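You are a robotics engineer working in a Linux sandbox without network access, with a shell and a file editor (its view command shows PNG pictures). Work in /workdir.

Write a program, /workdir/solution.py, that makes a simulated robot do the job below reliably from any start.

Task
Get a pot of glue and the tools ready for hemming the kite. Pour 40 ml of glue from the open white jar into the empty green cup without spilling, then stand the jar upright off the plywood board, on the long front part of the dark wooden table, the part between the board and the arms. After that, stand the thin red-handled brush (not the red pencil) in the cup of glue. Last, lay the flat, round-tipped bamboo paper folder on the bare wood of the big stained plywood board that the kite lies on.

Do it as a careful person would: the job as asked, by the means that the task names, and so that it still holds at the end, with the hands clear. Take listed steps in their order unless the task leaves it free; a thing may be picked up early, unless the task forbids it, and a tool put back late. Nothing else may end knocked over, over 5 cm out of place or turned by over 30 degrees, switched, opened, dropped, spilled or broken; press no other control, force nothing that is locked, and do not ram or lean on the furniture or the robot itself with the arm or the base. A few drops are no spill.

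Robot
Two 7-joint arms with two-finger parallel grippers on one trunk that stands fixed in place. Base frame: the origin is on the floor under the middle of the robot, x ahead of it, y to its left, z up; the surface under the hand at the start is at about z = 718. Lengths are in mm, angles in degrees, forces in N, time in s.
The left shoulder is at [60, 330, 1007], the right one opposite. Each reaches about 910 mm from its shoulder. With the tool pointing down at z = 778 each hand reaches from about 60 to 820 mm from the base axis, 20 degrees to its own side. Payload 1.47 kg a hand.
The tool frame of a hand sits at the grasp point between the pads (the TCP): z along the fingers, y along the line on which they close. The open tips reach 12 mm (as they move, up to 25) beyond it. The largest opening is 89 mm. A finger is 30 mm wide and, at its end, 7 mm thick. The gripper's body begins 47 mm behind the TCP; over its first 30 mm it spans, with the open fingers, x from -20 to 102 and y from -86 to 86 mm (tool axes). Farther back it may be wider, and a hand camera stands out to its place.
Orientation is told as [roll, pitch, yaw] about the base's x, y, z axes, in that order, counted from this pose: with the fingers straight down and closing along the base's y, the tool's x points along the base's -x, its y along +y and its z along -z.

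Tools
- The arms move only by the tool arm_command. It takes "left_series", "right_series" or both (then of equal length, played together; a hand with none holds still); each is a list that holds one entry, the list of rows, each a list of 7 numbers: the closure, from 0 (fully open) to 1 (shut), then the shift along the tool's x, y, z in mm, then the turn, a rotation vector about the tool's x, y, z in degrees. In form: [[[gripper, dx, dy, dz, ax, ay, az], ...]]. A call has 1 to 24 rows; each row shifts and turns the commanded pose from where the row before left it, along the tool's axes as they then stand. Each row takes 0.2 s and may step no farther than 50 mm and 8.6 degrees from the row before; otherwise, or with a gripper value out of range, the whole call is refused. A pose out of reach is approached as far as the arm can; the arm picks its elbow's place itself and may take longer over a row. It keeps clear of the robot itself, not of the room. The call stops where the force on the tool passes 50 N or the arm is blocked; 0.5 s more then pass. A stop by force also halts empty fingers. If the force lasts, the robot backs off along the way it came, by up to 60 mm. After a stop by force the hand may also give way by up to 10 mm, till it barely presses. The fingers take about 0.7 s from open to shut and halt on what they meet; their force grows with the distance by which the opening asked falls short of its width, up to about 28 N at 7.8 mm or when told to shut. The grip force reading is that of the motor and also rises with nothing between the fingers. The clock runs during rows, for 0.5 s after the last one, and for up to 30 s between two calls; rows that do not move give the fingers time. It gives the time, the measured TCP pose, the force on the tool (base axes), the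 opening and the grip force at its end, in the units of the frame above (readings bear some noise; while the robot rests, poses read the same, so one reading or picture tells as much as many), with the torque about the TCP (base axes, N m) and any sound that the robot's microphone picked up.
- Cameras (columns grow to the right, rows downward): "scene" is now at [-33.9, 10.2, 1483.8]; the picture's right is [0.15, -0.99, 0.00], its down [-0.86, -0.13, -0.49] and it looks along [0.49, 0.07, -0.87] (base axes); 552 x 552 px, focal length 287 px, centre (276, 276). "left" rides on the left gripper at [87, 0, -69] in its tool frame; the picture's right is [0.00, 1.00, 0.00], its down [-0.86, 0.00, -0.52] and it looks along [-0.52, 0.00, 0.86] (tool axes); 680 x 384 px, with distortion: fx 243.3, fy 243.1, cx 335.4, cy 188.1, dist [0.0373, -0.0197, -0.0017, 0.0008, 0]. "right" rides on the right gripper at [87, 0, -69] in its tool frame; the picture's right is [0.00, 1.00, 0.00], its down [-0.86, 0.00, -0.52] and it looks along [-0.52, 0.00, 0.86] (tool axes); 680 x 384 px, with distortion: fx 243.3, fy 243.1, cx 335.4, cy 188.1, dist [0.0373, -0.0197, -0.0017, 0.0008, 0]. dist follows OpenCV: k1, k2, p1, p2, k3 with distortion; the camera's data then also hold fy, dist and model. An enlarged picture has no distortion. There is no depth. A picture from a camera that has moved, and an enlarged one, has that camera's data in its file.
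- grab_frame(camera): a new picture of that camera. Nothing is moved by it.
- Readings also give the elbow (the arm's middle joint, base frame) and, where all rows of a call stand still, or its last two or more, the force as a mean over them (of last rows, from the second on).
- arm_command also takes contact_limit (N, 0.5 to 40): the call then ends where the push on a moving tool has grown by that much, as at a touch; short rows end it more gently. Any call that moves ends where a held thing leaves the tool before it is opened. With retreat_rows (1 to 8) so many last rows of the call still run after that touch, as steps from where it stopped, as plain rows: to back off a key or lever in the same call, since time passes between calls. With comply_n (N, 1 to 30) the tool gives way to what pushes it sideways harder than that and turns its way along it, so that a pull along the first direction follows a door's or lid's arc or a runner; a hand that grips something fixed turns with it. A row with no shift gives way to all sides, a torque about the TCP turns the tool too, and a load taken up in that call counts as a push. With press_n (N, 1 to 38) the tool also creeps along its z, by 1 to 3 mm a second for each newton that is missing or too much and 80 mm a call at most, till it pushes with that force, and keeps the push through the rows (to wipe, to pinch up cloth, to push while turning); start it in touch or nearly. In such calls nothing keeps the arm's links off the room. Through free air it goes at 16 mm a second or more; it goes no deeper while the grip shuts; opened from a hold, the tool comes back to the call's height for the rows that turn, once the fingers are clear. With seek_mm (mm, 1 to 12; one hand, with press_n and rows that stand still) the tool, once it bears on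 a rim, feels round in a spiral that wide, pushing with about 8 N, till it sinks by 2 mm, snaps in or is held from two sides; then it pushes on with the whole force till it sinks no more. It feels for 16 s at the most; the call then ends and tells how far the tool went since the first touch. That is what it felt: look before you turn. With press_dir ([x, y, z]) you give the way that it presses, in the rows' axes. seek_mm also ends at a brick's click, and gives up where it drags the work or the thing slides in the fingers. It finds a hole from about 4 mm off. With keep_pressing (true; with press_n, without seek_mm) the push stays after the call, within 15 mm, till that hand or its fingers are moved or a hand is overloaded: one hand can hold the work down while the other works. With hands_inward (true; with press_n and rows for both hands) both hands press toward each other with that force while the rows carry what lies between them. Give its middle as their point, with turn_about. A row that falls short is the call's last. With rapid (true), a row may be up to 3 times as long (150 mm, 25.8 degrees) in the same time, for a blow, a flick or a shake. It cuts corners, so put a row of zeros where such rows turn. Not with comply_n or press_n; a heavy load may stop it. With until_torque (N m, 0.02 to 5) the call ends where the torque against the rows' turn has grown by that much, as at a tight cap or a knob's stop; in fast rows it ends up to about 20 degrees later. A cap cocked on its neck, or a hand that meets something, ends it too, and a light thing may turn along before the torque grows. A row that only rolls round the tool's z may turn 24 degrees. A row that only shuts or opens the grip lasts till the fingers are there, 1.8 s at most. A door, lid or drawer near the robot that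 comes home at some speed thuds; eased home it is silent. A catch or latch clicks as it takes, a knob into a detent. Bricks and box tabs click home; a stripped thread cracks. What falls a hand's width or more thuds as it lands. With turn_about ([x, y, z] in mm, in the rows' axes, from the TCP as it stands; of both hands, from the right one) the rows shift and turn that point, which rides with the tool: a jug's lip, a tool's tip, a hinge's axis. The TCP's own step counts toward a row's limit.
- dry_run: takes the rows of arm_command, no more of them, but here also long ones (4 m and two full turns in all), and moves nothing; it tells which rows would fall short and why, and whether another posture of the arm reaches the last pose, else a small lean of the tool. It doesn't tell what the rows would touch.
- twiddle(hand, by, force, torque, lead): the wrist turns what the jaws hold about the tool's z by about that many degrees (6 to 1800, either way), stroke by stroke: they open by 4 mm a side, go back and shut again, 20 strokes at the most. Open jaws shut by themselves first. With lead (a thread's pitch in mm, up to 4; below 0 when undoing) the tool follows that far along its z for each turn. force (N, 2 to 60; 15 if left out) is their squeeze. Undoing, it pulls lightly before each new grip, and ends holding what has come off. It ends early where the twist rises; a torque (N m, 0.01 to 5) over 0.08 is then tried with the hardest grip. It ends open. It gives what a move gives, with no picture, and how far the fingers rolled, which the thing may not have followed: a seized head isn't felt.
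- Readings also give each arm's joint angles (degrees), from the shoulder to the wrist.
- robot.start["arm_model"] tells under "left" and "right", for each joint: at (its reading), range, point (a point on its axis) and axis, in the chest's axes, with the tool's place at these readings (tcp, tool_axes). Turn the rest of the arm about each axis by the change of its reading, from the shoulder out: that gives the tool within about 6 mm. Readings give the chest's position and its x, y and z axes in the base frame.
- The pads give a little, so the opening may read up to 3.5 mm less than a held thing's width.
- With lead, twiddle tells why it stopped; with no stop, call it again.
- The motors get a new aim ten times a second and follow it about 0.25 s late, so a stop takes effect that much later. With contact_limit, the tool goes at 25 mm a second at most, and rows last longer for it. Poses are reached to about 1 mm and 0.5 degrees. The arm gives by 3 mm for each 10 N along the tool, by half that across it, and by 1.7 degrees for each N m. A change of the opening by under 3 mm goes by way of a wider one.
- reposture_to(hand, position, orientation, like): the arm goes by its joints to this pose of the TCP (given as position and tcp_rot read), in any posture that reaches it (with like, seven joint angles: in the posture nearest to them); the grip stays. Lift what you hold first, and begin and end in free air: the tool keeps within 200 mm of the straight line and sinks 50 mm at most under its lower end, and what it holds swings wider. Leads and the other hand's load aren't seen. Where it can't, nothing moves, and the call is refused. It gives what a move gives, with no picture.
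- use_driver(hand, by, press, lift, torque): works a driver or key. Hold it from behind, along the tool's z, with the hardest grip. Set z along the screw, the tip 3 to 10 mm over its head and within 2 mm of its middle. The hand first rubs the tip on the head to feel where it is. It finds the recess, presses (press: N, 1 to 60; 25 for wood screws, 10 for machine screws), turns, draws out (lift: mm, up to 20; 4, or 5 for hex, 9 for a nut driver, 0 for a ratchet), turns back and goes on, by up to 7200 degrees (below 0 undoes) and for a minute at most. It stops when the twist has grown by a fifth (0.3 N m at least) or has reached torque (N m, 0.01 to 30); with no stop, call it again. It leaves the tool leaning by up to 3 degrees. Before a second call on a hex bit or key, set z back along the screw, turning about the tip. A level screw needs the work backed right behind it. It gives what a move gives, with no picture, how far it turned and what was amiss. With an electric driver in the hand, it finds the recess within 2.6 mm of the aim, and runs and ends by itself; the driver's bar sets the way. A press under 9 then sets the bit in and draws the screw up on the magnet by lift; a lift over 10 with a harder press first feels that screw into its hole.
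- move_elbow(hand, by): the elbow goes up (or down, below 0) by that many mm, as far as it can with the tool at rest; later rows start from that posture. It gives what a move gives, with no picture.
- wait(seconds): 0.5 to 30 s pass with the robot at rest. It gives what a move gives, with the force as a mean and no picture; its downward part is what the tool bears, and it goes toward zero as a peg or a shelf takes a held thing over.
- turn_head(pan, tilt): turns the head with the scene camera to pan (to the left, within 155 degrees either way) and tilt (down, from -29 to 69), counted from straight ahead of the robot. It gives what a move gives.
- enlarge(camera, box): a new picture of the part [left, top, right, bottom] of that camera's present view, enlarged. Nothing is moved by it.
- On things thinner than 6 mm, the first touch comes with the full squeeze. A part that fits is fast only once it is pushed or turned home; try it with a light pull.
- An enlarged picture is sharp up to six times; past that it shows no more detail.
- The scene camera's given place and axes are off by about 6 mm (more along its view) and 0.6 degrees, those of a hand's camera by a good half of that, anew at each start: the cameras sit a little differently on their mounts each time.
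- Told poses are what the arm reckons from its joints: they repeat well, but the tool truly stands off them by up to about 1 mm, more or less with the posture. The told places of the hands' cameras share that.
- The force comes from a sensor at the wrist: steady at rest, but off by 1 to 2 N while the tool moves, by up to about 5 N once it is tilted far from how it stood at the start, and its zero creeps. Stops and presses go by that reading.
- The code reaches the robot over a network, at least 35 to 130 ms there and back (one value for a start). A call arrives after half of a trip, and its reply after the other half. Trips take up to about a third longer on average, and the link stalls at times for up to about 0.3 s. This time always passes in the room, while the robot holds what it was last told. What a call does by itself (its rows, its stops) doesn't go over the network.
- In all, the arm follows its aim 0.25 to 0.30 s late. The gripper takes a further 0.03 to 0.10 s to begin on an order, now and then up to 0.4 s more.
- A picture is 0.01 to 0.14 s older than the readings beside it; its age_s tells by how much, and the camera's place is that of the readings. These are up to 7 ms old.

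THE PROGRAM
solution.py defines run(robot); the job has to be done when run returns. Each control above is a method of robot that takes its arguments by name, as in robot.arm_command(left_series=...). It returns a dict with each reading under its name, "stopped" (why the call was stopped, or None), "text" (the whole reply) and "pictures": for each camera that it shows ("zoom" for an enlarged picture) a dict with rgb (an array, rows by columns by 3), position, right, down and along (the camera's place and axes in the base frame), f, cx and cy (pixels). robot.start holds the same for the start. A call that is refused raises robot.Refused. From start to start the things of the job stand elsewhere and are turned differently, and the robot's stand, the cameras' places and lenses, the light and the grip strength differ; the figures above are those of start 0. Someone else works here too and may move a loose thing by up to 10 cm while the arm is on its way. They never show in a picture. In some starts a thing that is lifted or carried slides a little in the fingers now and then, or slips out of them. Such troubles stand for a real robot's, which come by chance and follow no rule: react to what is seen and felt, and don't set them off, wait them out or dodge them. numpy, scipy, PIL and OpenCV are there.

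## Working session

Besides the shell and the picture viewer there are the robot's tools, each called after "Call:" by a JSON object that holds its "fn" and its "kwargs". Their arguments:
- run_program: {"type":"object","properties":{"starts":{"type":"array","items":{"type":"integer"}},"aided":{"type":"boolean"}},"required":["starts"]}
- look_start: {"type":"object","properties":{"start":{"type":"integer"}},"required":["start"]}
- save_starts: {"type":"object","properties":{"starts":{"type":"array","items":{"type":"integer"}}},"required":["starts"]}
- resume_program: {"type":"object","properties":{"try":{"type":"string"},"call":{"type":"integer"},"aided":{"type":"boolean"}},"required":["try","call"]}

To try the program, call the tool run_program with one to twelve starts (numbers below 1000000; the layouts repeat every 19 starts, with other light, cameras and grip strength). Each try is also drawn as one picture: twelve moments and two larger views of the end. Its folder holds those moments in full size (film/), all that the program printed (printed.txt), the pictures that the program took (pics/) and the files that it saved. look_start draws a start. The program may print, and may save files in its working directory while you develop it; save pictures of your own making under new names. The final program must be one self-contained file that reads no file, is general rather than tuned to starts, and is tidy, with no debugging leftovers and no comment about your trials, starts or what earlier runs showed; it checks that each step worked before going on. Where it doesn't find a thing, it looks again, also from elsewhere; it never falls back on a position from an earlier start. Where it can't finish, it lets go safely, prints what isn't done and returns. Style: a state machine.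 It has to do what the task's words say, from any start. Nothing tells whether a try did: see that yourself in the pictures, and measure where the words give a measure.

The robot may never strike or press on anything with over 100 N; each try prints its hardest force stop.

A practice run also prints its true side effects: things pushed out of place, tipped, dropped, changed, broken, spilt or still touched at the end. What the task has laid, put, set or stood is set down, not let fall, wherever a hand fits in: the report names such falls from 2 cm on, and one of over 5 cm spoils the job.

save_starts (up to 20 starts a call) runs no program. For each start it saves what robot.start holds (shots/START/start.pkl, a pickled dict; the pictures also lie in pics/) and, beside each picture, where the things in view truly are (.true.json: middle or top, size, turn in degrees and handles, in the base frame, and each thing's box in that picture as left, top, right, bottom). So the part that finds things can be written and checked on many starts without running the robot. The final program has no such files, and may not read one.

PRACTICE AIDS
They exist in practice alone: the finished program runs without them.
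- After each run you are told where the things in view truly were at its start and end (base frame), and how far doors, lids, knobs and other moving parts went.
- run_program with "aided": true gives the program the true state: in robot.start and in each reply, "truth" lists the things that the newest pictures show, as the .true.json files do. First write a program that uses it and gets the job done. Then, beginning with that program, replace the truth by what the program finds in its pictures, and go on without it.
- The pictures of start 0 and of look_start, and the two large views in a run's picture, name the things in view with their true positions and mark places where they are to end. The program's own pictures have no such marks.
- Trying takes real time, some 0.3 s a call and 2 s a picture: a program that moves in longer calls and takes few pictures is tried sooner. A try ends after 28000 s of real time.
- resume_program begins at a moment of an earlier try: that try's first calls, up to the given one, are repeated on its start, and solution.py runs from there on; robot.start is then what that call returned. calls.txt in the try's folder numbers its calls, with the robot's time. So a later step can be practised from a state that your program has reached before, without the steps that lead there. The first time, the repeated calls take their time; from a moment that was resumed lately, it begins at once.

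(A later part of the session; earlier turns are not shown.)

```bash
cd /workdir; ls; ls dev dev/src runs; wc -l dev/src/*; cat dev/src/a_head.py
```

```text
dev
pics
runs
shots
solution.py
start0
dev:
base.py
crop.py
cupfit.py
data.py
e1.py
e2.py
e3.py
e4a.py
e5.py
e6.py
ev.py
k2.py
kin.py
meas.py
mont.py
pic.py
src
t1.py
t2.py
t3.py

dev/src:
a_head.py
b_see.py
c_arm.py
d_plan.py
e_job.py
z_aided0.py

runs:
002_start0
003_start0
004_start0
005_start0
006_start0
007_start0
008_start0
008_start3
009_start0
009_start10
009_start15
009_start3
010_start20
010_start21
010_start23
010_start24
010_start25
010_start26
010_start28
010_start30
010_start32
010_start33
010_start36
010_start37
011_start15
  149 dev/src/a_head.py
  222 dev/src/b_see.py
  229 dev/src/c_arm.py
  131 dev/src/d_plan.py
  293 dev/src/e_job.py
   70 dev/src/z_aided0.py
 1094 total
"""Pour 40 ml of glue into the cup, put the jar down, stand the brush in the cup, lay the folder on the board.

The head camera finds the things, the hand cameras confirm them from close by, and the amount
poured is read from the level of the glue in the cup.  Lengths are in mm, angles in degrees.
"""
import math
from collections import Counter, namedtuple
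from enum import Enum, auto
from itertools import product

import cv2
import numpy as np
from scipy import ndimage
from scipy.optimize import least_squares
from scipy.spatial.transform import Rotation

TABLE_Z = 718.0
BOARD_Z = 720.0

JAR_HEIGHT = 92.0
JAR_RADIUS = 33.5
JAR_MOUTH = 28.3
JAR_BORE = 23.7
JAR_GRIP_HEIGHT = 43.0
JAR_GRIP_DIP = 22.0

CUP_HEIGHT = 85.0
CUP_RIM = 38.3
CUP_FOOT = 31.0
CUP_FLOOR = 3.5
CUP_BORE_FLOOR = 29.7
CUP_BORE_TOP = 36.8

BRUSH_LENGTH = 173.0
BRUSH_HANDLE = 137.0
BRUSH_GRIP = 36.0

FOLDER_LENGTH = 149.0
FOLDER_WIDTH = 22.0

GLUE_ML = 40.0

FREE_Z = 930.0
WORK_AREA = np.array([[195.0, -640.0, TABLE_Z], [960.0, 340.0, TABLE_Z]])

UP = np.array([0.0, 0.0, 1.0])
TOOL_DOWN = np.diag([-1.0, 1.0, -1.0])

Pose = namedtuple("Pose", "p R")
Thing = namedtuple("Thing", "at along", defaults=[None])
Hold = namedtuple("Hold", "point dip")


class Setback(Exception):
    """A step did not work out; the state machine decides what to try next."""


class Refusal(Setback):
    """The robot refused a call and moved nothing."""


# ---------------------------------------------------------------- geometry

def unit(v):
    return v / np.linalg.norm(v)


def level(heading):
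    """The horizontal unit vector of a heading."""
    return np.array([math.cos(math.radians(heading)), math.sin(math.radians(heading)), 0.0])


def heading_of(v):
    return math.degrees(math.atan2(v[1], v[0]))


def wrap(angle):
    return (angle + 180.0) % 360.0 - 180.0


def at_height(point, z):
    return np.array([point[0], point[1], z])


def apart(a, b):
    """The horizontal distance of two points."""
    return math.hypot(a[0] - b[0], a[1] - b[1])


def tool_axes(heading, dip):
    """Fingers along `heading`, sunk by `dip`, closing horizontally, the camera on top."""
    ahead, s, c = level(heading), math.sin(math.radians(dip)), math.cos(math.radians(dip))
    x, z = ahead * s + UP * c, ahead * c - UP * s
    return np.column_stack([x, np.cross(z, x), z])


def facing(pose):
    """The heading that `tool_axes` would take for this pose."""
    return heading_of(np.cross(UP, pose.R[:, 1]))


def turn_vector(R):
    return Rotation.from_matrix(R).as_rotvec()


def angle_between(Ra, Rb):
    return math.degrees(np.linalg.norm(turn_vector(Ra.T @ Rb)))


def shifted(pose, by):
    return Pose(pose.p + by, pose.R)


def backed_off(pose, distance):
    return shifted(pose, -distance * pose.R[:, 2])


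def raised(pose, z):
    return Pose(at_height(pose.p, z), pose.R)


def subdivide(start, poses, step, turn):
    """The poses of a path from `start`, no two farther apart than `step` and `turn`."""
    path = []
    for goal in poses:
        spin = turn_vector(start.R.T @ goal.R)
        count = max(np.linalg.norm(goal.p - start.p) / step, math.degrees(np.linalg.norm(spin)) / turn)
        count = max(1, math.ceil(count - 0.02))
        for k in np.arange(1, count + 1) / count:
            path.append(Pose(start.p + (goal.p - start.p) * k, start.R @ Rotation.from_rotvec(spin * k).as_matrix()))
        start = goal
    return path


def circle(centre, radius, angles):
    """Points of a horizontal circle; radius and angles (radians) broadcast."""
    ring = np.stack([np.cos(angles), np.sin(angles), np.zeros_like(angles)], -1)
    return np.asarray(centre) + np.asarray(radius)[..., None] * ring


def square_around(centre, half):
    return np.array([centre - [half, half, 0], centre + [half, half, 0]])


def corners(area, height):
    """The corners of the box that stands on a rectangle of the table."""
    return np.array(list(product(area[:, 0], area[:, 1], (TABLE_Z, TABLE_Z + height))))
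```

```bash
cd /workdir; cat dev/src/b_see.py
```

```text
# ---------------------------------------------------------------- pictures

class Picture:
    """A pinhole picture that is sampled at points of the room."""

    def __init__(self, shot):
        self.rgb = np.asarray(shot["rgb"], np.float32)
        self.position = np.array(shot["position"], float)
        self.axes = np.column_stack([shot["right"], shot["down"], shot["along"]]).astype(float)
        self.f = float(shot["f"])
        self.centre = np.array([shot["cx"], shot["cy"]], float)

    def project(self, points):
        local = (np.asarray(points) - self.position) @ self.axes
        return self.centre + self.f * local[..., :2] / np.maximum(local[..., 2:], 1.0)

    def shows(self, points):
        uv = self.project(points)
        return np.all((uv > 1) & (uv < np.array(self.rgb.shape[1::-1]) - 2), -1)

    def sample(self, points):
        """The colours at a grid of points; outside the picture they are those of its border."""
        uv = np.clip(self.project(points), -9, 2000).astype(np.float32)
        return cv2.remap(self.rgb, uv, None, cv2.INTER_LINEAR, borderMode=cv2.BORDER_REPLICATE)


def redness(rgb):
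    """About 0.8 for the brush, 0.2 for wood, 0 for paper and glue, -0.8 for the cup."""
    return np.log((rgb[..., 0] + 4) / (rgb[..., 1] + 4))


def yellowness(rgb):
    """About 0.3 for wood and bamboo, 0 for paper, metal, the jar and the cup."""
    return np.log((rgb[..., 1] + 4) / (rgb[..., 2] + 4))


def paleness(rgb):
    return np.log(rgb[..., 2] + 8)


def greenness(rgb):
    """From 0 to 1: how much a colour is the cup's."""
    return np.clip((-0.1 - redness(rgb)) / 0.35, 0, 1) * np.clip((0.27 - abs(yellowness(rgb))) / 0.1, 0, 1)


def grid(centre, along, halves, step):
    """A level rectangle of points: rows follow each other along `along`, columns to its left."""
    a, b = (np.arange(-round(half / step), round(half / step) + 1) * step for half in halves)
    return centre + a[:, None, None] * along + b[:, None] * np.cross(UP, along)


def chart(area, z, step):
    return grid(at_height(area.mean(0), z), level(0), (area[1] - area[0])[:2] / 2, step)


def ring_mean(image, inner, outer, step):
    reach = math.ceil(outer / step)
    radius = np.hypot(*np.mgrid[-reach:reach + 1, -reach:reach + 1]) * step
    kernel = ((radius >= inner) & (radius <= outer)).astype(np.float32)
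    return cv2.filter2D(image.astype(np.float32), -1, kernel / kernel.sum(), borderType=cv2.BORDER_CONSTANT)


def peak(score):
    return np.unravel_index(np.argmax(score), score.shape)


def steepest_rise(profiles, positions, blur):
    """Where each profile rises most steeply, and by how much it rises there."""
    slope = ndimage.gaussian_filter1d(profiles, blur, axis=1, order=1, mode="nearest")
    at = np.clip(slope.argmax(1), 1, len(positions) - 2)
    before, top, after = (slope[np.arange(len(slope)), at + k] for k in (-1, 0, 1))
    fraction = np.clip((after - before) / np.maximum(2 * (2 * top - before - after), 1e-9), -1, 1)
    return np.interp(at + fraction, np.arange(len(positions)), positions), top * blur * 2.5


def fit_circle(picture, channel, least, centre, radius, reaches, free, frame=np.eye(3)):
    """Fit a circle to the edge where the channel rises outward; give its centre and the share of it seen.

    The circle lies in the frame's x-y plane.  If `free`, its size in the picture gives its distance.
    """
    angles = np.linspace(0, 2 * math.pi, 90, endpoint=False)
    outward = circle(np.zeros(3), 1.0, angles)
    share = 0.0
    for reach in reaches:
        radii = radius + np.linspace(-reach, reach, 41)
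        points = centre + radii[:, None] * (outward @ frame.T)[:, None]
        blur = max(0.5, np.linalg.norm(centre - picture.position) / picture.f) * 20 / reach
        edge, rise = steepest_rise(channel(picture.sample(points)), radii, min(blur, 8))
        good = (rise > least) & (abs(edge - radius) < 0.9 * reach) & picture.shows(points).all(1)
        if good.sum() < 20:
            return centre, 0.0
        found = (edge[:, None] * outward)[good, :2]

        def misfit(v):
            return np.linalg.norm(found - v[:2], axis=1) - radius - free * v[2]

        shift = least_squares(misfit, np.zeros(3), loss="cauchy", f_scale=0.12 * reach).x
        share = np.sum(abs(misfit(shift)) < 1.3) / len(angles)
        centre = centre + frame[:, :2] @ shift[:2]
        centre = picture.position + (centre - picture.position) * radius / (radius + free * shift[2])
    return centre, share


# ---------------------------------------------------------------- the things

def find_rim(picture, near, free):
    rim, share = fit_circle(picture, lambda rgb: -greenness(rgb), 0.35, near, CUP_RIM, (9, 5, 3), free)
    return rim if share > 0.3 else None


def find_cup(picture, area):
    """A green ring at the height of the rim, with no green around its far side."""
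    points = chart(area, TABLE_Z + CUP_HEIGHT, 2)
    green = greenness(picture.sample(points)) * picture.shows(points)
    score = ring_mean(green, 31, 36, 2) - 0.6 * ring_mean(green, 41, 47, 2)
    best = peak(score)
    rim = find_rim(picture, points[best], False) if score[best] > 0.35 else None
    return None if rim is None else Thing(at_height(rim, TABLE_Z))


def jar_likeness(picture, mouths, frame):
    """How well a white ring around a grey hollow shows at each of the places."""
    angles = np.linspace(0, 2 * math.pi, 16, endpoint=False)
    shape = np.vstack([circle(np.zeros(3), radius, angles) for radius in (JAR_MOUTH - 2.3, 18.0, 8.0)])
    rgb = picture.sample(mouths[:, None] + shape @ frame.T)
    ring, hollow = paleness(rgb[:, :16]), paleness(rgb[:, 16:32])
    tint = np.maximum(abs(redness(rgb) - 0.02) - 0.09, 0) + np.maximum(abs(yellowness(rgb) - 0.06) - 0.13, 0)
    darkness = np.maximum(np.median(ring, 1) - np.median(paleness(rgb[:, 16:]), 1) - 1.3, 0)
    return np.sort(np.clip(ring - hollow, -0.3, 0.5), 1)[:, :12].mean(1) - 5 * tint.mean(1) - darkness


def find_jar(picture, area):
    points = chart(area, BOARD_Z + JAR_HEIGHT - 1, 2)
    rgb = picture.sample(points)
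    white = (rgb[..., 2] > 95) & (yellowness(rgb) < 0.17) & (abs(redness(rgb)) < 0.17) & picture.shows(points)
    mouths = points[ring_mean(white, 23, 29, 2) > 0.6]
    if not len(mouths):
        return None
    score = np.concatenate([jar_likeness(picture, part, np.eye(3)) for part in np.array_split(mouths, 1 + len(mouths) // 20000)])
    if score.max() < 0.1:
        return None
    mouth, share = fit_circle(picture, paleness, 0.12, mouths[score.argmax()], JAR_BORE, (5, 3), False)
    return Thing(at_height(mouth, BOARD_Z - 1)) if share > 0.4 else None


def ferrule_likeness(picture, end, outward):
    """How well a grey ferrule and tan bristles go on from an end of the red handle."""
    def colour(ahead, aside):
        patch = grid(end + ahead * outward + aside * np.cross(UP, outward), outward, (5, 2), 1)
        return np.median(picture.sample(patch), (0, 1))

    def standing_out(ahead):
        return min(np.abs(np.log((colour(ahead, 0) + 4) / (colour(ahead, aside) + 4))).max() for aside in (-12, 12))

    ferrule, bristles = colour(9, 0), colour(27, 0)
    grey = 0.2 - abs(yellowness(ferrule) - 0.02) - abs(redness(ferrule) - 0.02)
    tan = min(yellowness(bristles) - 0.1, redness(bristles), 0.3 - redness(bristles), paleness(bristles) - 3.8)
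    return min(grey, 0.15) + min(tan, 0.05) + 0.3 * min(standing_out(9), 0.3) + 0.3 * min(standing_out(27), 0.2)


def find_brush(picture, area):
    """A thin red rod, no longer than the handle, with a ferrule and bristles at one end."""
    points = chart(area, BOARD_Z + 4, 1)
    rgb = cv2.GaussianBlur(picture.sample(points), (0, 0), 1)
    red = (redness(rgb) > 0.5) & (yellowness(rgb) < 0.55) & (rgb[..., 0] > 30) & picture.shows(points)
    labels, _ = ndimage.label(cv2.dilate(red.astype(np.uint8), np.ones((7, 7), np.uint8)))
    brushes = []
    for number, box in enumerate(ndimage.find_objects(labels), 1):
        rod = points[box][red[box] & (labels[box] == number)]
        if len(rod) < 120:
            continue
        middle = rod.mean(0)
        along, across, _ = np.linalg.svd(rod - middle, full_matrices=False)[2]
        low, high = np.percentile((rod - middle) @ along, [0.3, 99.7])
        if 40 < high - low < BRUSH_HANDLE + 12 and np.std((rod - middle) @ across) < 4:
            for end, outward in ((middle + high * along, along), (middle + low * along, -along)):
                score = ferrule_likeness(picture, end, outward) + (high - low) / 1000
                brushes.append((score, Thing(end - (BRUSH_HANDLE - BRUSH_LENGTH / 2) * outward, outward)))
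    return max(brushes, key=lambda brush: brush[0])[1] if brushes else None


def best_bar(picture, area, headings, step):
    """The best match of a tan bar of the folder's size that is paler than what lies around it."""
    best, bar = -np.inf, None
    half = np.linalg.norm(area[1] - area[0]) / 2 + FOLDER_LENGTH / 2
    for heading in headings:
        points = grid(at_height(area.mean(0), BOARD_Z + 5), level(heading), (half, half), step)
        rgb = picture.sample(points)

        def mean(image, length, width):
            return cv2.blur(image, (int(width / step) // 2 * 2 + 1, int(length / step) // 2 * 2 + 1))

        def at(image, along, aside=0):
            return np.roll(image, (-round(along / step), -round(aside / step)), (0, 1))

        pale = paleness(rgb)
        inside, line, cross = mean(pale, 24, 14), mean(pale, 24, 3), mean(pale, 5, 8)
        flank = np.minimum(inside - np.maximum(at(line, 0, 14), at(line, 0, -14)), 0.6)
        flanks = np.sort([at(flank, along) for along in (-48, -24, 0, 24, 48)], 0)
        ends = np.minimum([at(cross, way * 68) - at(cross, way * 80) for way in (-1, 1)], 0.6)
        colour = mean(rgb, 120, 12)
        tint = np.maximum(abs(yellowness(colour) - 0.27) - 0.1, 0) + np.maximum(abs(redness(colour) - 0.13) - 0.1, 0)
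        sharp = mean(at(line, 0, 8) + at(line, 0, -8) - at(line, 0, 14) - at(line, 0, -14), 100, 1)
        score = 0.6 * flanks[:3].mean(0) + 0.4 * ends.mean(0) + 0.05 * sharp - 5 * tint
        within = np.all((points[..., :2] >= area[0, :2]) & (points[..., :2] <= area[1, :2]), -1)
        score[~(within & picture.shows(points))] = -np.inf
        if score.max() > best:
            best, bar = score.max(), Thing(points[peak(score)], level(heading))
    return best, bar


def find_folder(picture, area):
    _, bar = best_bar(picture, area, range(0, 180, 6), 2.8)
    if bar is None:
        return None
    score, bar = best_bar(picture, square_around(bar.at, 10), heading_of(bar.along) + np.arange(-4.5, 5, 1.5), 1)
    return bar if score > 0.12 else None


FINDERS = {"cup": find_cup, "jar": find_jar, "brush": find_brush, "folder": find_folder}
```

```bash
cd /workdir; cat dev/src/c_arm.py
```

```text
# ---------------------------------------------------------------- arms

def hand_spheres(opening):
    """The hand as spheres (x, y, z, radius) in the tool frame."""
    spheres = [(0, 0, -72, 26), (-42, 0, -97, 22), (93, 0, -76, 20), (65, 0, -105, 12),
               (0, 0, -180, 42), (0, 0, -225, 45), (0, 0, -262, 48)]
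    for s in (-1, 1):
        spheres += [(0, s * (opening / 2 + 2), z, 14) for z in (8, -10, -26)]
        spheres += [(0, s * (40 + 0.36 * opening), -58, 15), (0, s * (24 + 0.42 * opening), -38, 14),
                    (12, s * 40, -59, 14), (-12, s * 40, -59, 14),
                    (0, s * 28, -72, 26), (0, s * 22, -105, 33), (0, s * 15, -135, 38)]
    return np.array(spheres, float)


def finger_reach(opening):
    """How far the finger tips stand out beyond the TCP."""
    return 25.0 - 13.0 * (opening / 89.0) ** 3


def clearance(poses, spheres, columns):
    """The least gap between spheres carried through the poses and upright columns (x, y, radius, top)."""
    columns = np.asarray(columns, float).reshape(-1, 4)
    gap = 1000.0
    for pose in poses if len(columns) else []:
        centres = pose.p + spheres[:, :3] @ pose.R.T
        beside = np.linalg.norm(centres[:, None, :2] - columns[:, :2], axis=2) - columns[:, 2]
        above = centres[:, 2:3] - columns[:, 3]
        gap = min(gap, (np.hypot(np.maximum(beside, 0), np.maximum(above, 0)) - spheres[:, 3:]).min())
    return gap


class Link:
    """The robot, with its latest readings."""

    def __init__(self, robot):
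        self.robot = robot
        self.readings = dict(robot.start)

    def call(self, control, **arguments):
        try:
            reply = getattr(self.robot, control)(**arguments)
        except self.robot.Refused as refusal:
            raise Refusal(f"{control} was refused: {refusal}") from None
        self.readings.update(reply)
        return reply

    def enlarge(self, camera, frame, points):
        """An enlarged picture of the part of the camera's view that holds the points."""
        height, width = frame.rgb.shape[:2]
        uv = frame.project(points)
        low = np.clip(uv.min(0), 0, [width - 40, height - 40])
        high = np.clip(uv.max(0), low + 40, [width, height])
        box = [int(v) for v in (*low, *high)]
        return Picture(self.call("enlarge", camera=camera, box=box)["pictures"]["zoom"])


class Arm:
    """One arm: its kinematics, its moves, its gripper and its camera."""

    FULL_OPENING = 89.0

    def __init__(self, link, name):
        self.link, self.name = link, name
        self.side = 1 if name == "left" else -1
        start = link.robot.start
        model, chest = start["arm_model"][name], np.array(start["chest position"])
        self.rest = np.radians(model["at"])
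        self.limits = np.radians(model["range"])
        self.axes = np.array([unit(np.array(axis)) for axis in model["axis"]])
        self.crosses = np.array([np.cross(np.eye(3), axis) for axis in self.axes])
        self.points = np.array(model["point"]) + chest
        self.home = Pose(np.array(model["tcp"]) + chest, np.array(model["tool_axes"]).T)
        self.shoulder = self.points[1]
        self.closure = 0.0
        self.lens = Picture(start["pictures"][name])
        self.lens_place = self.pose.R.T @ (self.lens.position - self.pose.p)
        self.lens_axes = self.pose.R.T @ self.lens.axes

    def reading(self, what):
        return self.link.readings[f"{self.name}_{what}"]

    @property
    def pose(self):
        turned = Rotation.from_euler("xyz", self.reading("tcp_rot"), degrees=True).as_matrix()
        return Pose(np.array(self.reading("position"), float), turned @ TOOL_DOWN)

    @property
    def joints(self):
        return np.radians(self.reading("joint angles"))

    @property
    def opening(self):
        return self.reading("gripper_width")

    def bearing(self, point):
        return heading_of(point - self.shoulder)

    def forward(self, q):
        """The tool's pose and its Jacobian at the joint angles q."""
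        R, t = np.eye(3), np.zeros(3)
        axes, points = np.empty((7, 3)), np.empty((7, 3))
        for i, angle in enumerate(q - self.rest):
            axes[i], points[i] = R @ self.axes[i], R @ self.points[i] + t
            K = self.crosses[i]
            R = R @ (np.eye(3) + math.sin(angle) * K + (1 - math.cos(angle)) * K @ K)
            t = points[i] - R @ self.points[i]
        pose = Pose(R @ self.home.p + t, R @ self.home.R)
        return pose, np.vstack([np.cross(axes, pose.p - points).T / 300, axes.T])

    def solve(self, goal, q, rounds, weights=np.ones(7)):
        """Joint angles near q that reach the goal with some travel to spare, or None."""
        for _ in range(rounds):
            pose, J = self.forward(q)
            error = np.r_[(goal.p - pose.p) / 300, turn_vector(goal.R @ pose.R.T)]
            if np.linalg.norm(error) < 2e-3:
                q = np.radians(wrap(np.degrees(q)))
                spare = np.degrees(np.minimum(q - self.limits[:, 0], self.limits[:, 1] - q))
                return q if spare.min() > 8 and math.degrees(q[3]) > 30 else None
            step = weights * (J.T @ np.linalg.solve((J * weights) @ J.T + 1e-3 * np.eye(6), error))
            q = q + step * min(1.0, 0.4 / np.abs(step).max())
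        return None

    def posture(self, goal):
        """A posture for the goal with the elbow up and the wrist bent its roomy way, or None."""
        swing = -self.side * self.bearing(goal.p)
        weights = np.array([1, 1, 0.1, 1, 1, 1, 4.0])
        for lift, bend, roll in ((30, 95, 0), (30, 95, 80), (30, 95, -80), (-20, 140, 0)):
            q = self.solve(goal, np.radians([swing, lift, 0, bend, roll, 60, -1.5 * roll]), 40, weights)
            if q is not None and math.degrees(q[5]) > 12 and abs(math.degrees(q[2])) < 60:
                return q
        return None

    def trace(self, q, poses):
        """The posture after following the poses from q, or None where the arm could not."""
        if q is None:
            return None
        for pose in subdivide(self.forward(q)[0], poses, 50, 12):
            reached = self.solve(pose, q, 12)
            if reached is None or np.abs(reached - q).max() > 1.0:
                return None
            q = reached
        return q

    def rows(self, path):
        rows, last = [], self.pose
        for pose in path:
            spin = np.degrees(turn_vector(last.R.T @ pose.R))
            rows.append([self.closure, *(last.R.T @ (pose.p - last.p)).tolist(), *spin.tolist()])
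            last = pose
        return rows

    def send(self, rows, **options):
        return self.link.call("arm_command", **{f"{self.name}_series": [rows]}, **options)["stopped"]

    def move(self, *poses, step=40.0, turn=8.0, **options):
        """Follow the poses in straight lines and make sure of arriving."""
        path = subdivide(self.pose, poses, step, turn)
        for first in range(0, len(path), 24):
            stopped = self.send(self.rows(path[first:first + 24]), **options)
            if stopped:
                raise Setback(f"the {self.name} arm was stopped: {stopped}")
        self.expect(poses[-1])

    def expect(self, goal):
        pose = self.pose
        if np.linalg.norm(pose.p - goal.p) > 6 or angle_between(pose.R, goal.R) > 3:
            raise Setback(f"the {self.name} arm fell short of its goal")

    def touch(self, by, force):
        """Creep along `by` until the tool meets something; tell whether it did."""
        path = subdivide(self.pose, [shifted(self.pose, by)], max(1.0, np.linalg.norm(by) / 24), 8)
        return bool(self.send(self.rows(path), contact_limit=force))

    def swing_to(self, goal, q):
        """Go to the goal in the posture q; both ends must be well above everything."""
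        try:
            self.reposture(goal, q)
        except Refusal:
            halfway = Pose(at_height((goal.p + self.pose.p) / 2, 1080.0), tool_axes(self.bearing(goal.p), 90))
            self.reposture(halfway, self.posture(halfway))
            self.reposture(goal, q)

    def reposture(self, goal, q):
        orientation = Rotation.from_matrix(goal.R @ TOOL_DOWN).as_euler("xyz", degrees=True)
        like = {} if q is None else {"like": np.degrees(q).tolist()}
        reply = self.link.call("reposture_to", hand=self.name, position=goal.p.tolist(),
                               orientation=orientation.tolist(), **like)
        if reply["stopped"]:
            raise Setback(f"the {self.name} arm was stopped: {reply['stopped']}")
        self.expect(goal)

    def set_opening(self, opening):
        self.closure = float(np.clip(1 - opening / self.FULL_OPENING, 0, 1))
        self.send([[self.closure, 0, 0, 0, 0, 0, 0]])

    def look(self, points):
        """An enlarged picture of the points from the hand's camera."""
        pose = self.pose
        self.lens.position, self.lens.axes = pose.p + pose.R @ self.lens_place, pose.R @ self.lens_axes
        return self.link.enlarge(self.name, self.lens, points)

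    def park(self):
        """Go to the side, out of the head camera's sight of the work."""
        goal = Pose(np.array([300.0, 530.0 * self.side, 1080.0]), tool_axes(0, 90))
        if np.linalg.norm(self.pose.p - goal.p) > 20:
            self.swing_to(goal, self.posture(goal))

    def viewing_pose(self, target, heading, dip, distance):
        """The tool pose that puts the target in the upper middle of the camera's view."""
        R = tool_axes(heading, dip)
        sight = R @ self.lens_axes @ unit(np.array([0.0, -0.3, 1.0]))
        return Pose(target - distance * sight - R @ self.lens_place, R)


class Head:
    """The camera on the head."""

    def __init__(self, link):
        self.link = link
        self.frame = None

    def aim(self, pan, tilt):
        self.link.call("turn_head", pan=pan, tilt=tilt)
        self.frame = Picture(self.link.call("grab_frame", camera="scene")["pictures"]["scene"])

    def look(self, points):
        return self.link.enlarge("scene", self.frame, points)
```

```bash
cd /workdir; cat dev/src/d_plan.py
```

```text
# ---------------------------------------------------------------- planning

Route = namedtuple("Route", "arm posture poses")


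def held_pose(hold, place, heading, tilt):
    """The tool pose that puts the held point at the place, the held thing tilted forward."""
    R = tool_axes(heading, hold.dip + tilt)
    return Pose(place - R @ hold.point, R)


def jar_hold(mouth, dip):
    """The hold of the jar by the middle of its mouth, which lies at `mouth` from the TCP when it is upright."""
    return Hold(tool_axes(0, dip).T @ mouth, dip)


def pour_pose(hold, cup, heading, tilt, higher=0.0, behind=0.0):
    """The tilted jar with its lip over the middle of the cup and its side clear of the rim."""
    lip = Hold(hold.point + tool_axes(0, hold.dip).T @ [JAR_MOUTH, 0, 0], hold.dip)
    height = CUP_HEIGHT + higher + np.interp(tilt, [0, 30, 50, 60, 70, 80, 90], [115, 100, 62, 44, 32, 25, 22])
    return held_pose(lip, cup.at + height * UP + (3 - behind) * level(heading), heading, tilt)


def pour_approach(hold, cup, heading):
    """Upright well above the cup, then tilted so far that the camera sees the cup past the jar."""
    return [pour_pose(hold, cup, heading, tilt, higher, 25) for tilt, higher in ((0, 15), (30, 20), (55, 50))]


def brush_poses(hold, cup, heading):
    """The brush above the cup, half way in, and leaning with its tip just over the floor."""
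    steps = ((CUP_HEIGHT + 30, -2, 14), (40, -8, 19), (CUP_FLOOR + 5, -14, 27))
    return [held_pose(hold, cup.at + z * UP + ahead * level(heading), heading, lean) for z, ahead, lean in steps]


def flat_grasp(point, heading, dip, opening):
    """The finger tips on the surface on either side of the point."""
    R = tool_axes(heading, dip)
    return Pose(point - finger_reach(opening) * R[:, 2] + 8 * math.cos(math.radians(dip)) * UP, R)


def is_clear(poses, opening, columns, gap):
    return clearance(subdivide(poses[0], poses, 25, 15), hand_spheres(opening), columns) > gap


def route(arm, poses, posture=None):
    """The poses as a route if the arm can follow them, from the posture given or from one that suits."""
    if posture is None:
        posture = arm.posture(poses[0])
    return Route(arm, posture, poses) if arm.trace(posture, poses) is not None else None


def first(routes, what):
    found = next(filter(None, routes), None)
    if found is None:
        raise Setback(f"no way was found to {what}")
    return found


def sideways(arm, point, angle):
    """The heading that turns from the arm's line of reach toward the other arm."""
    return arm.bearing(point) - arm.side * angle


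def jar_routes(arms, jar, cup, columns, from_here):
    for angle, arm in product((35, 50, 20, 65, 80, 5, 95, -30, -50), arms):
        heading = sideways(arm, jar.at, angle)
        grasp = Pose(jar.at + JAR_GRIP_HEIGHT * UP - level(heading), tool_axes(heading, JAR_GRIP_DIP))
        poses = [shifted(raised(grasp, FREE_Z), -140 * level(heading)), backed_off(grasp, 75), grasp]
        if is_clear(poses, Arm.FULL_OPENING, columns, 20):
            found = route(arm, poses, arm.joints if from_here else None)
            lifted = found and arm.trace(found.posture, poses + [shifted(grasp, 130 * UP)])
            hold = jar_hold(np.array([1, 0, JAR_HEIGHT - JAR_GRIP_HEIGHT]), JAR_GRIP_DIP)
            if lifted is not None and any(pour_routes(arm, lifted, hold, cup)):
                yield found


def pour_routes(arm, posture, hold, cup):
    for angle in (75, 90, 60, 105, 45):
        heading = sideways(arm, cup.at, angle)
        tilts = [pour_pose(hold, cup, heading, tilt) for tilt in (62, 80, 95, 108)]
        yield route(arm, pour_approach(hold, cup, heading) + tilts, posture)


def jar_down_routes(arm, hold, places, columns):
    heading_now = facing(arm.pose)
    for place, turn in product(places, (0, -20, 20, -40, 40)):
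        down = held_pose(hold, place + JAR_HEIGHT * UP, heading_now + turn, 0)
        poses = [raised(down, arm.pose.p[2]), down, backed_off(down, 85), raised(backed_off(down, 85), FREE_Z)]
        if is_clear(poses, Arm.FULL_OPENING, columns, 35):
            yield route(arm, poses, arm.joints)


def flat_routes(arms, grasps, opening, columns, from_here):
    for gap, grasp, arm in product((25, 12, 4), grasps, arms):
        poses = [raised(grasp, FREE_Z), shifted(grasp, 40 * UP), grasp]
        if is_clear(poses, opening, columns, gap):
            yield route(arm, poses, arm.joints if from_here else None)


def brush_grasps(brush, opening):
    point = brush.at - (BRUSH_LENGTH / 2 - BRUSH_GRIP) * brush.along
    return [flat_grasp(point, heading_of(-brush.along), dip, opening) for dip in (90, 102, 78)]


def folder_grasps(folder, opening):
    return [flat_grasp(folder.at + shift * folder.along, heading_of(way * folder.along), dip, opening)
            for dip, shift, way in product((90, 70), (0, 25, -25, 45, -45), (1, -1))]


def brush_in_routes(arm, hold, cup, folder):
    """Headings that leave the handle leaning away from the folder come first."""
    def crowding(angle):
        handle = cup.at + 70 * level(sideways(arm, cup.at, angle))
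        return max(0.0, 170 - apart(handle, folder.at)) if folder else 0.0

    for angle in sorted((70, 85, 55, 100, 40, -60, -80), key=crowding):
        heading = sideways(arm, cup.at, angle)
        poses = brush_poses(hold, cup, heading)
        lookout = arm.viewing_pose(cup.at + 50 * UP, heading, 50, 360)
        yield route(arm, [lookout, *poses, backed_off(poses[-1], 70)])


def folder_down_routes(arm, grasp, folder, places, columns):
    for place, way in product(places, (1, -1)):
        turn = Rotation.from_euler("z", heading_of(way * place.along) - heading_of(folder.along), degrees=True)
        down = Pose(place.at + turn.apply(grasp.p - folder.at), turn.as_matrix() @ grasp.R)
        poses = [raised(down, FREE_Z + 30), down]
        if is_clear(poses, 50, columns, 25):
            yield route(arm, poses)
```

```bash
cd /workdir; cat dev/src/e_job.py; cat dev/src/z_aided0.py
```

```text
# ---------------------------------------------------------------- the job

class State(Enum):
    SURVEY = auto()
    TAKE_JAR = auto()
    POUR = auto()
    SET_JAR_DOWN = auto()
    TAKE_BRUSH = auto()
    STAND_BRUSH = auto()
    TAKE_FOLDER = auto()
    LAY_FOLDER = auto()
    RECOVER = auto()
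    GIVE_UP = auto()
    DONE = auto()


class Job:
    """The state machine: each state is a method that returns the next state."""

    TRIES = 7
    STEPS = ("pour the glue", "stand the jar on the table", "stand the brush in the cup", "lay the folder on the board")
    WIDTHS = {"jar": (58, 73), "brush": (2, 11), "folder": (15, 27)}

    def __init__(self, robot):
        self.link = Link(robot)
        self.head = Head(self.link)
        self.arms = [Arm(self.link, "right"), Arm(self.link, "left")]
        self.things = {}
        self.surfaces = None
        self.held = None
        self.hold = None
        self.grasp = None
        self.done = 0
        self.tries = Counter()

    def run(self):
        state = State.SURVEY
        while state is not State.DONE:
            try:
                state = getattr(self, state.name.lower())()
            except Setback as setback:
                print(f"{state.name}: {setback}")
                self.tries[self.done] += 1
                if state is State.GIVE_UP:
                    return
                state = State.RECOVER if self.tries[self.done] < self.TRIES else State.GIVE_UP

    # ---- looking

    def locate(self, name):
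        """Find a thing with the head camera."""
        rough = FINDERS[name](self.overview, WORK_AREA)
        if rough:
            area = square_around(rough.at, 130)
            return FINDERS[name](self.head.look(corners(area, 100)), area)
        return None

    def confirm(self, name, reach, others=()):
        """Find a thing again with the hand's camera, and the others too where they show."""
        area = square_around(self.things[name].at, reach + 100)
        picture = self.arm.look(corners(area, 100))
        seen = FINDERS[name](picture, area)
        if seen is None or apart(seen.at, self.things[name].at) > reach:
            raise Setback(f"the {name} is not where it was")
        self.things[name] = seen
        for other in others:
            self.things[other] = FINDERS[other](picture, square_around(self.things[other].at, 130)) or self.things[other]
        return seen

    def columns(self, but=None):
        """What stands tall on the table, as upright columns."""
        cup, jar = self.things["cup"].at, self.things["jar"].at
        columns = [(cup[0], cup[1], CUP_RIM, cup[2] + CUP_HEIGHT)]
        if but != "jar":
            columns.append((jar[0], jar[1], JAR_RADIUS, jar[2] + JAR_HEIGHT))
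        if self.done > 2:
            for out, z in ((40, 100), (60, 125), (80, 150)):
                x, y, _ = cup + out * self.lean
                columns.append((x, y, 0.25 * out, cup[2] + z))
        return columns

    def survey(self):
        for arm in self.arms:
            if not (self.held == "jar" and arm is self.arm):
                arm.park()
        self.head.aim(-10, 52)
        self.overview = self.head.look(corners(WORK_AREA, 100))
        wanted = ["cup", "jar", "folder"] + ["brush"] * (self.done < 3)
        for name in wanted:
            if name != self.held:
                self.things[name] = self.locate(name)
                if self.things[name] is None:
                    raise Setback(f"the {name} was not found")
        self.surfaces = Surfaces(self.overview)
        if self.held:
            return (State.POUR, State.SET_JAR_DOWN, State.STAND_BRUSH, State.LAY_FOLDER)[self.done]
        return (State.TAKE_JAR, State.TAKE_JAR, State.TAKE_BRUSH, State.TAKE_FOLDER, State.DONE)[self.done]

    # ---- holding

    def is_holding(self, name):
        low, high = self.WIDTHS[name]
        return self.arm.closure == 1 and low < self.arm.opening < high

    def check_hold(self):
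        if not self.is_holding(self.held):
            raise Setback(f"the {self.held} has left the fingers")

    def grip(self, name):
        self.arm.set_opening(0)
        if not self.is_holding(name):
            raise Setback(f"the fingers did not close on the {name}")
        self.held, self.grasp = name, self.arm.pose

    def let_go(self, opening):
        self.arm.set_opening(opening)
        self.held = None

    def close_in(self, name, opening, routes):
        """Bring the open hand near the thing, looking and planning anew on the way; give the grasp."""
        found = first(routes(self.arms, False), f"take the {name}")
        self.arm = arm = found.arm
        arm.swing_to(found.poses[0], found.posture)
        arm.set_opening(opening)
        before = self.confirm(name, 110, [other for other in ("cup", "jar") if other != name])
        found = first(routes([arm], True), f"take the {name}")
        arm.move(*found.poses[:2])
        after = self.confirm(name, 12)
        return shifted(found.poses[2], after.at - before.at)

    def pick_up_flat(self, name, grasps, width, opening):
        """Feel for the surface beside a flat thing, pinch it and lift it."""
        grasp = self.close_in(name, opening, lambda arms, from_here: flat_routes(
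            arms, grasps(self.things[name], opening), opening, self.columns(), from_here))
        arm = self.arm
        arm.move(shifted(grasp, 12 * UP))
        if not arm.touch(-20 * UP, 3) or arm.pose.p[2] > grasp.p[2] + 4:
            raise Setback(f"the fingers did not meet the surface beside the {name}")
        arm.move(shifted(arm.pose, (finger_reach(width) - finger_reach(opening) + 1.2) * UP))
        self.grip(name)
        arm.look(corners(square_around(arm.pose.p, 200), 50))
        arm.move(shifted(arm.pose, 25 * UP), step=8)
        self.check_hold()
        arm.move(raised(arm.pose, FREE_Z + 30))
        self.check_hold()

    # ---- the glue

    def take_jar(self):
        grasp = self.close_in("jar", Arm.FULL_OPENING, lambda arms, from_here: jar_routes(
            arms, self.things["jar"], self.things["cup"], self.columns(but="jar"), from_here))
        self.arm.move(backed_off(grasp, 50), grasp, step=10, contact_limit=3)
        self.confirm("jar", 9)
        self.grip("jar")
        self.hold = jar_hold(np.array([1, 0, JAR_HEIGHT - JAR_GRIP_HEIGHT]), JAR_GRIP_DIP)
        self.see_jar_in_hand()
        self.arm.move(shifted(grasp, 15 * UP), step=5)
        self.check_hold()
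        self.arm.move(shifted(grasp, 130 * UP), step=25)
        self.check_hold()
        return State.SET_JAR_DOWN if self.done else State.POUR

    def see_jar_in_hand(self):
        pose = self.arm.pose
        mouth = pose.p + pose.R @ self.hold.point
        picture = self.arm.look(mouth + 36 * np.array(list(product((-1, 1), repeat=3))))
        self.hold = find_hold_of_jar(picture, pose, self.hold)

    def pour(self):
        arm = self.arm
        self.see_jar_in_hand()
        found = first(pour_routes(arm, arm.joints, self.hold, self.things["cup"]), "pour")
        heading = facing(found.poses[0])
        arm.move(*found.poses[:3], step=30, turn=6)
        self.check_hold()
        self.see_jar_in_hand()
        cup = self.confirm("cup", 50)
        arm.move(pour_pose(self.hold, cup, heading, 62, 25), pour_pose(self.hold, cup, heading, 62), step=20, turn=4)
        cup = self.confirm("cup", 12)
        self.dose(cup, heading)
        self.done = 1
        arm.move(*[pour_pose(self.hold, cup, heading, tilt, 15) for tilt in (50, 30, 0)], step=25, turn=6)
        return State.SET_JAR_DOWN

    def dose(self, cup, heading):
        pass

    def set_jar_down(self):
        arm = self.arm
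        self.check_hold()
        self.see_jar_in_hand()
        places = self.surfaces.places_for_jar(self.things["cup"], self.things["folder"], arm.side)
        above, down, back, away = first(jar_down_routes(arm, self.hold, places, self.columns(but="jar")),
                                        "put the jar down").poses
        arm.move(above, step=25, turn=5)
        self.see_jar_in_hand()
        arm.move(shifted(down, 14 * UP), step=20)
        self.check_hold()
        if not arm.touch(-24 * UP, 3):
            raise Setback("the jar did not meet the table")
        self.let_go(Arm.FULL_OPENING)
        self.done = 2
        arm.move(back, step=15)
        arm.move(away)
        return State.SURVEY

    # ---- the brush

    def take_brush(self):
        self.pick_up_flat("brush", brush_grasps, 7, 38)
        R = self.grasp.R
        tip = np.array([BRUSH_GRIP - BRUSH_LENGTH, 0, finger_reach(7) - 2.5])
        self.hold = Hold(tip, 0.0)
        self.see_brush_in_hand()
        return State.STAND_BRUSH

    def see_brush_in_hand(self):
        pose = self.arm.pose
        own = self.arm.look(pose.p + np.array([[x, y, 22] for x in (70, -150) for y in (-40, 40)]) @ pose.R.T)
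        picture = self.head.look(corners(square_around(self.things["cup"].at, 90), 300))
        self.hold = find_hold_of_brush(picture, pose, self.hold)

    def stand_brush(self):
        arm = self.arm
        found = first(brush_in_routes(arm, self.hold, self.things["cup"], self.things["folder"]), "reach the cup")
        heading = facing(found.poses[0])
        arm.swing_to(found.poses[0], found.posture)
        self.check_hold()
        cup = self.confirm("cup", 110)
        arm.move(brush_poses(self.hold, cup, heading)[0])
        self.check_hold()
        self.see_brush_in_hand()
        above, half, inside = brush_poses(self.hold, cup, heading)
        arm.move(above, half, inside, step=8, contact_limit=3)
        self.check_hold()
        self.see_brush_in_hand()
        self.let_go(45)
        self.done, self.lean = 3, level(heading)
        arm.move(backed_off(arm.pose, 70), step=15)
        arm.move(raised(arm.pose, FREE_Z + 40))
        return State.SURVEY

    # ---- the folder

    def take_folder(self):
        self.pick_up_flat("folder", folder_grasps, FOLDER_WIDTH, 50)
        return State.LAY_FOLDER

    def lay_folder(self):
        arm = self.arm
        found = first(folder_down_routes(arm, self.grasp, self.things["folder"], self.surfaces.places_for_folder(),
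                                         self.columns()), "lay the folder down")
        above, down = found.poses
        arm.swing_to(above, found.posture)
        self.check_hold()
        arm.move(shifted(down, 10 * UP), step=30)
        self.check_hold()
        if not arm.touch(-18 * UP, 4):
            raise Setback("the folder did not meet the board")
        arm.move(shifted(arm.pose, 0.7 * UP))
        self.let_go(46)
        self.done = 4
        arm.move(shifted(arm.pose, 30 * UP), step=10)
        arm.move(above)
        return State.SURVEY

    # ---- when something goes wrong

    def recover(self):
        arm = self.arm
        if self.held and not self.is_holding(self.held):
            self.held = None
        if self.held == "jar":
            heading = facing(arm.pose)
            arm.move(raised(arm.pose, max(arm.pose.p[2], FREE_Z)), step=20)
            arm.move(Pose(arm.pose.p, tool_axes(heading, self.hold.dip)), turn=5)
            arm.move(shifted(arm.pose, -130 * level(heading)), step=25)
            return State.SURVEY
        if not self.held and arm.closure == 1:
            arm.set_opening(min(Arm.FULL_OPENING, arm.opening + 30))
        if arm.pose.p[2] < FREE_Z:
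            arm.move(backed_off(arm.pose, 50), step=15)
            arm.move(raised(arm.pose, FREE_Z + 60))
        return State.SURVEY

    def give_up(self):
        print("Not done: " + "; ".join(self.STEPS[self.done:]))
        return State.DONE


def run(robot):
    Job(robot).run()


# ================= aided scaffolding
import json, os, builtins
def print(*a):
    with open("dbg.txt", "a") as f:
        builtins.print(*a, file=f)
    if not str(a[0]).startswith(" ") and not (len(a) > 1 and a[1] == "call"):
        builtins.print(*a)
NAMES = {"jar": "glue jar", "cup": "rinse cup", "brush": "glue brush", "folder": "bamboo paper folder"}
TRUTH = {}
LOG = []
CUR = {"state": "", "n": 0}
_call = Link.call
def call(self, control, **arguments):
    CUR["n"] += 1
    reply = _call(self, control, **arguments)
    if reply.get("stopped"):
        print("   stop", CUR["n"], control, reply["stopped"], [reply[h + "_position"] for h in ("left", "right")], [reply[h + "_contact_force"] for h in ("left", "right")])
    for line in reply["text"].split("\n"):
        if "sound" in line or "heard" in line:
            print("   ", CUR["n"], line)
    if reply.get("pictures") and "truth" in reply:
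        seen = {t["name"]: t for t in reply["truth"]}
        for k, n in NAMES.items():
            if n in seen:
                old = TRUTH.get(n)
                if old and JOB.held != k and np.linalg.norm(np.array(old["centre"]) - seen[n]["centre"]) > 3:
                    print("   moved", CUR["n"], CUR["state"], k, old["centre"], old["yaw"], "->", seen[n]["centre"], seen[n]["yaw"], seen[n]["tilt"])
        TRUTH.update(seen)
        LOG.append(dict(n=CUR["n"], state=CUR["state"], held=JOB.held, arm=JOB.arm.name, camera=arguments.get("camera"), done=JOB.done,
                        p=JOB.arm.pose.p.tolist(), R=JOB.arm.pose.R.tolist(), opening=JOB.arm.opening, time=self.readings["time"],
                        truth={k: seen.get(n) for k, n in {**NAMES, "board": "plywood work board"}.items()}))
        json.dump(LOG, open("log.json", "w"))
    return reply
Link.call = call
def true_thing(name):
    t = TRUTH[NAMES[name]]
    c = np.array(t["centre"], float)
    return Thing(at_height(c, BOARD_Z if c[0] > 600 else TABLE_Z), level(t["yaw"]) if name in ("brush", "folder") else None)
FINDERS = {n: (lambda picture, area, n=n: true_thing(n)) for n in NAMES}
def find_hold_of_jar(picture, pose, hold):
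    t = TRUTH["glue jar"]
    print("   jar in hand", CUR["n"], (pose.R.T @ (np.array(t["centre"]) - pose.p)).round(1), "tilt", t["tilt"], "dip", round(math.degrees(math.atan2(-pose.R[2, 2], pose.R[2, 0])), 1), "w", JOB.arm.opening)
    return hold
def find_hold_of_brush(picture, pose, hold):
    t = TRUTH["glue brush"]
    print("   brush in hand", CUR["n"], (pose.R.T @ (np.array(t["centre"]) - pose.p)).round(1), "tilt", t["tilt"], "dip", round(math.degrees(math.atan2(-pose.R[2, 2], pose.R[2, 0])), 1), "w", JOB.arm.opening)
    return hold
class Surfaces:
    def __init__(self, picture):
        self.y = TRUTH["plywood work board"]["top"][1]
    def places_for_jar(self, cup, folder, side):
        places = [np.array([x, y, TABLE_Z]) for x in (300, 360, 420, 480) for y in range(-120, 330, 40)]
        places = [p for p in places if apart(p, cup.at) > 170 and apart(p, folder.at) > 200]
        return sorted(places, key=lambda p: apart(p, cup.at + [-80, 170, 0]))
    def places_for_folder(self):
        return [Thing(np.array([x, self.y + y, BOARD_Z]), level(90)) for x, y in ((680, -30), (660, 0), (660, 220))]
for state in State:
    if state is not State.DONE:
        def wrapped(self, f=getattr(Job, state.name.lower()), state=state):
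            CUR["state"] = state.name
            print(state.name, "call", CUR["n"], "t", self.link.readings["time"], self.arm.name, self.arm.reading("joint angles"), "w", self.arm.opening)
            return f(self)
        setattr(Job, state.name.lower(), wrapped)
def run(robot):
    global JOB
    JOB = Job(robot)
    JOB.run()
    print("END t", JOB.link.readings["time"], {k: (TRUTH[n]["centre"], TRUTH[n]["tilt"]) for k, n in NAMES.items()})
```

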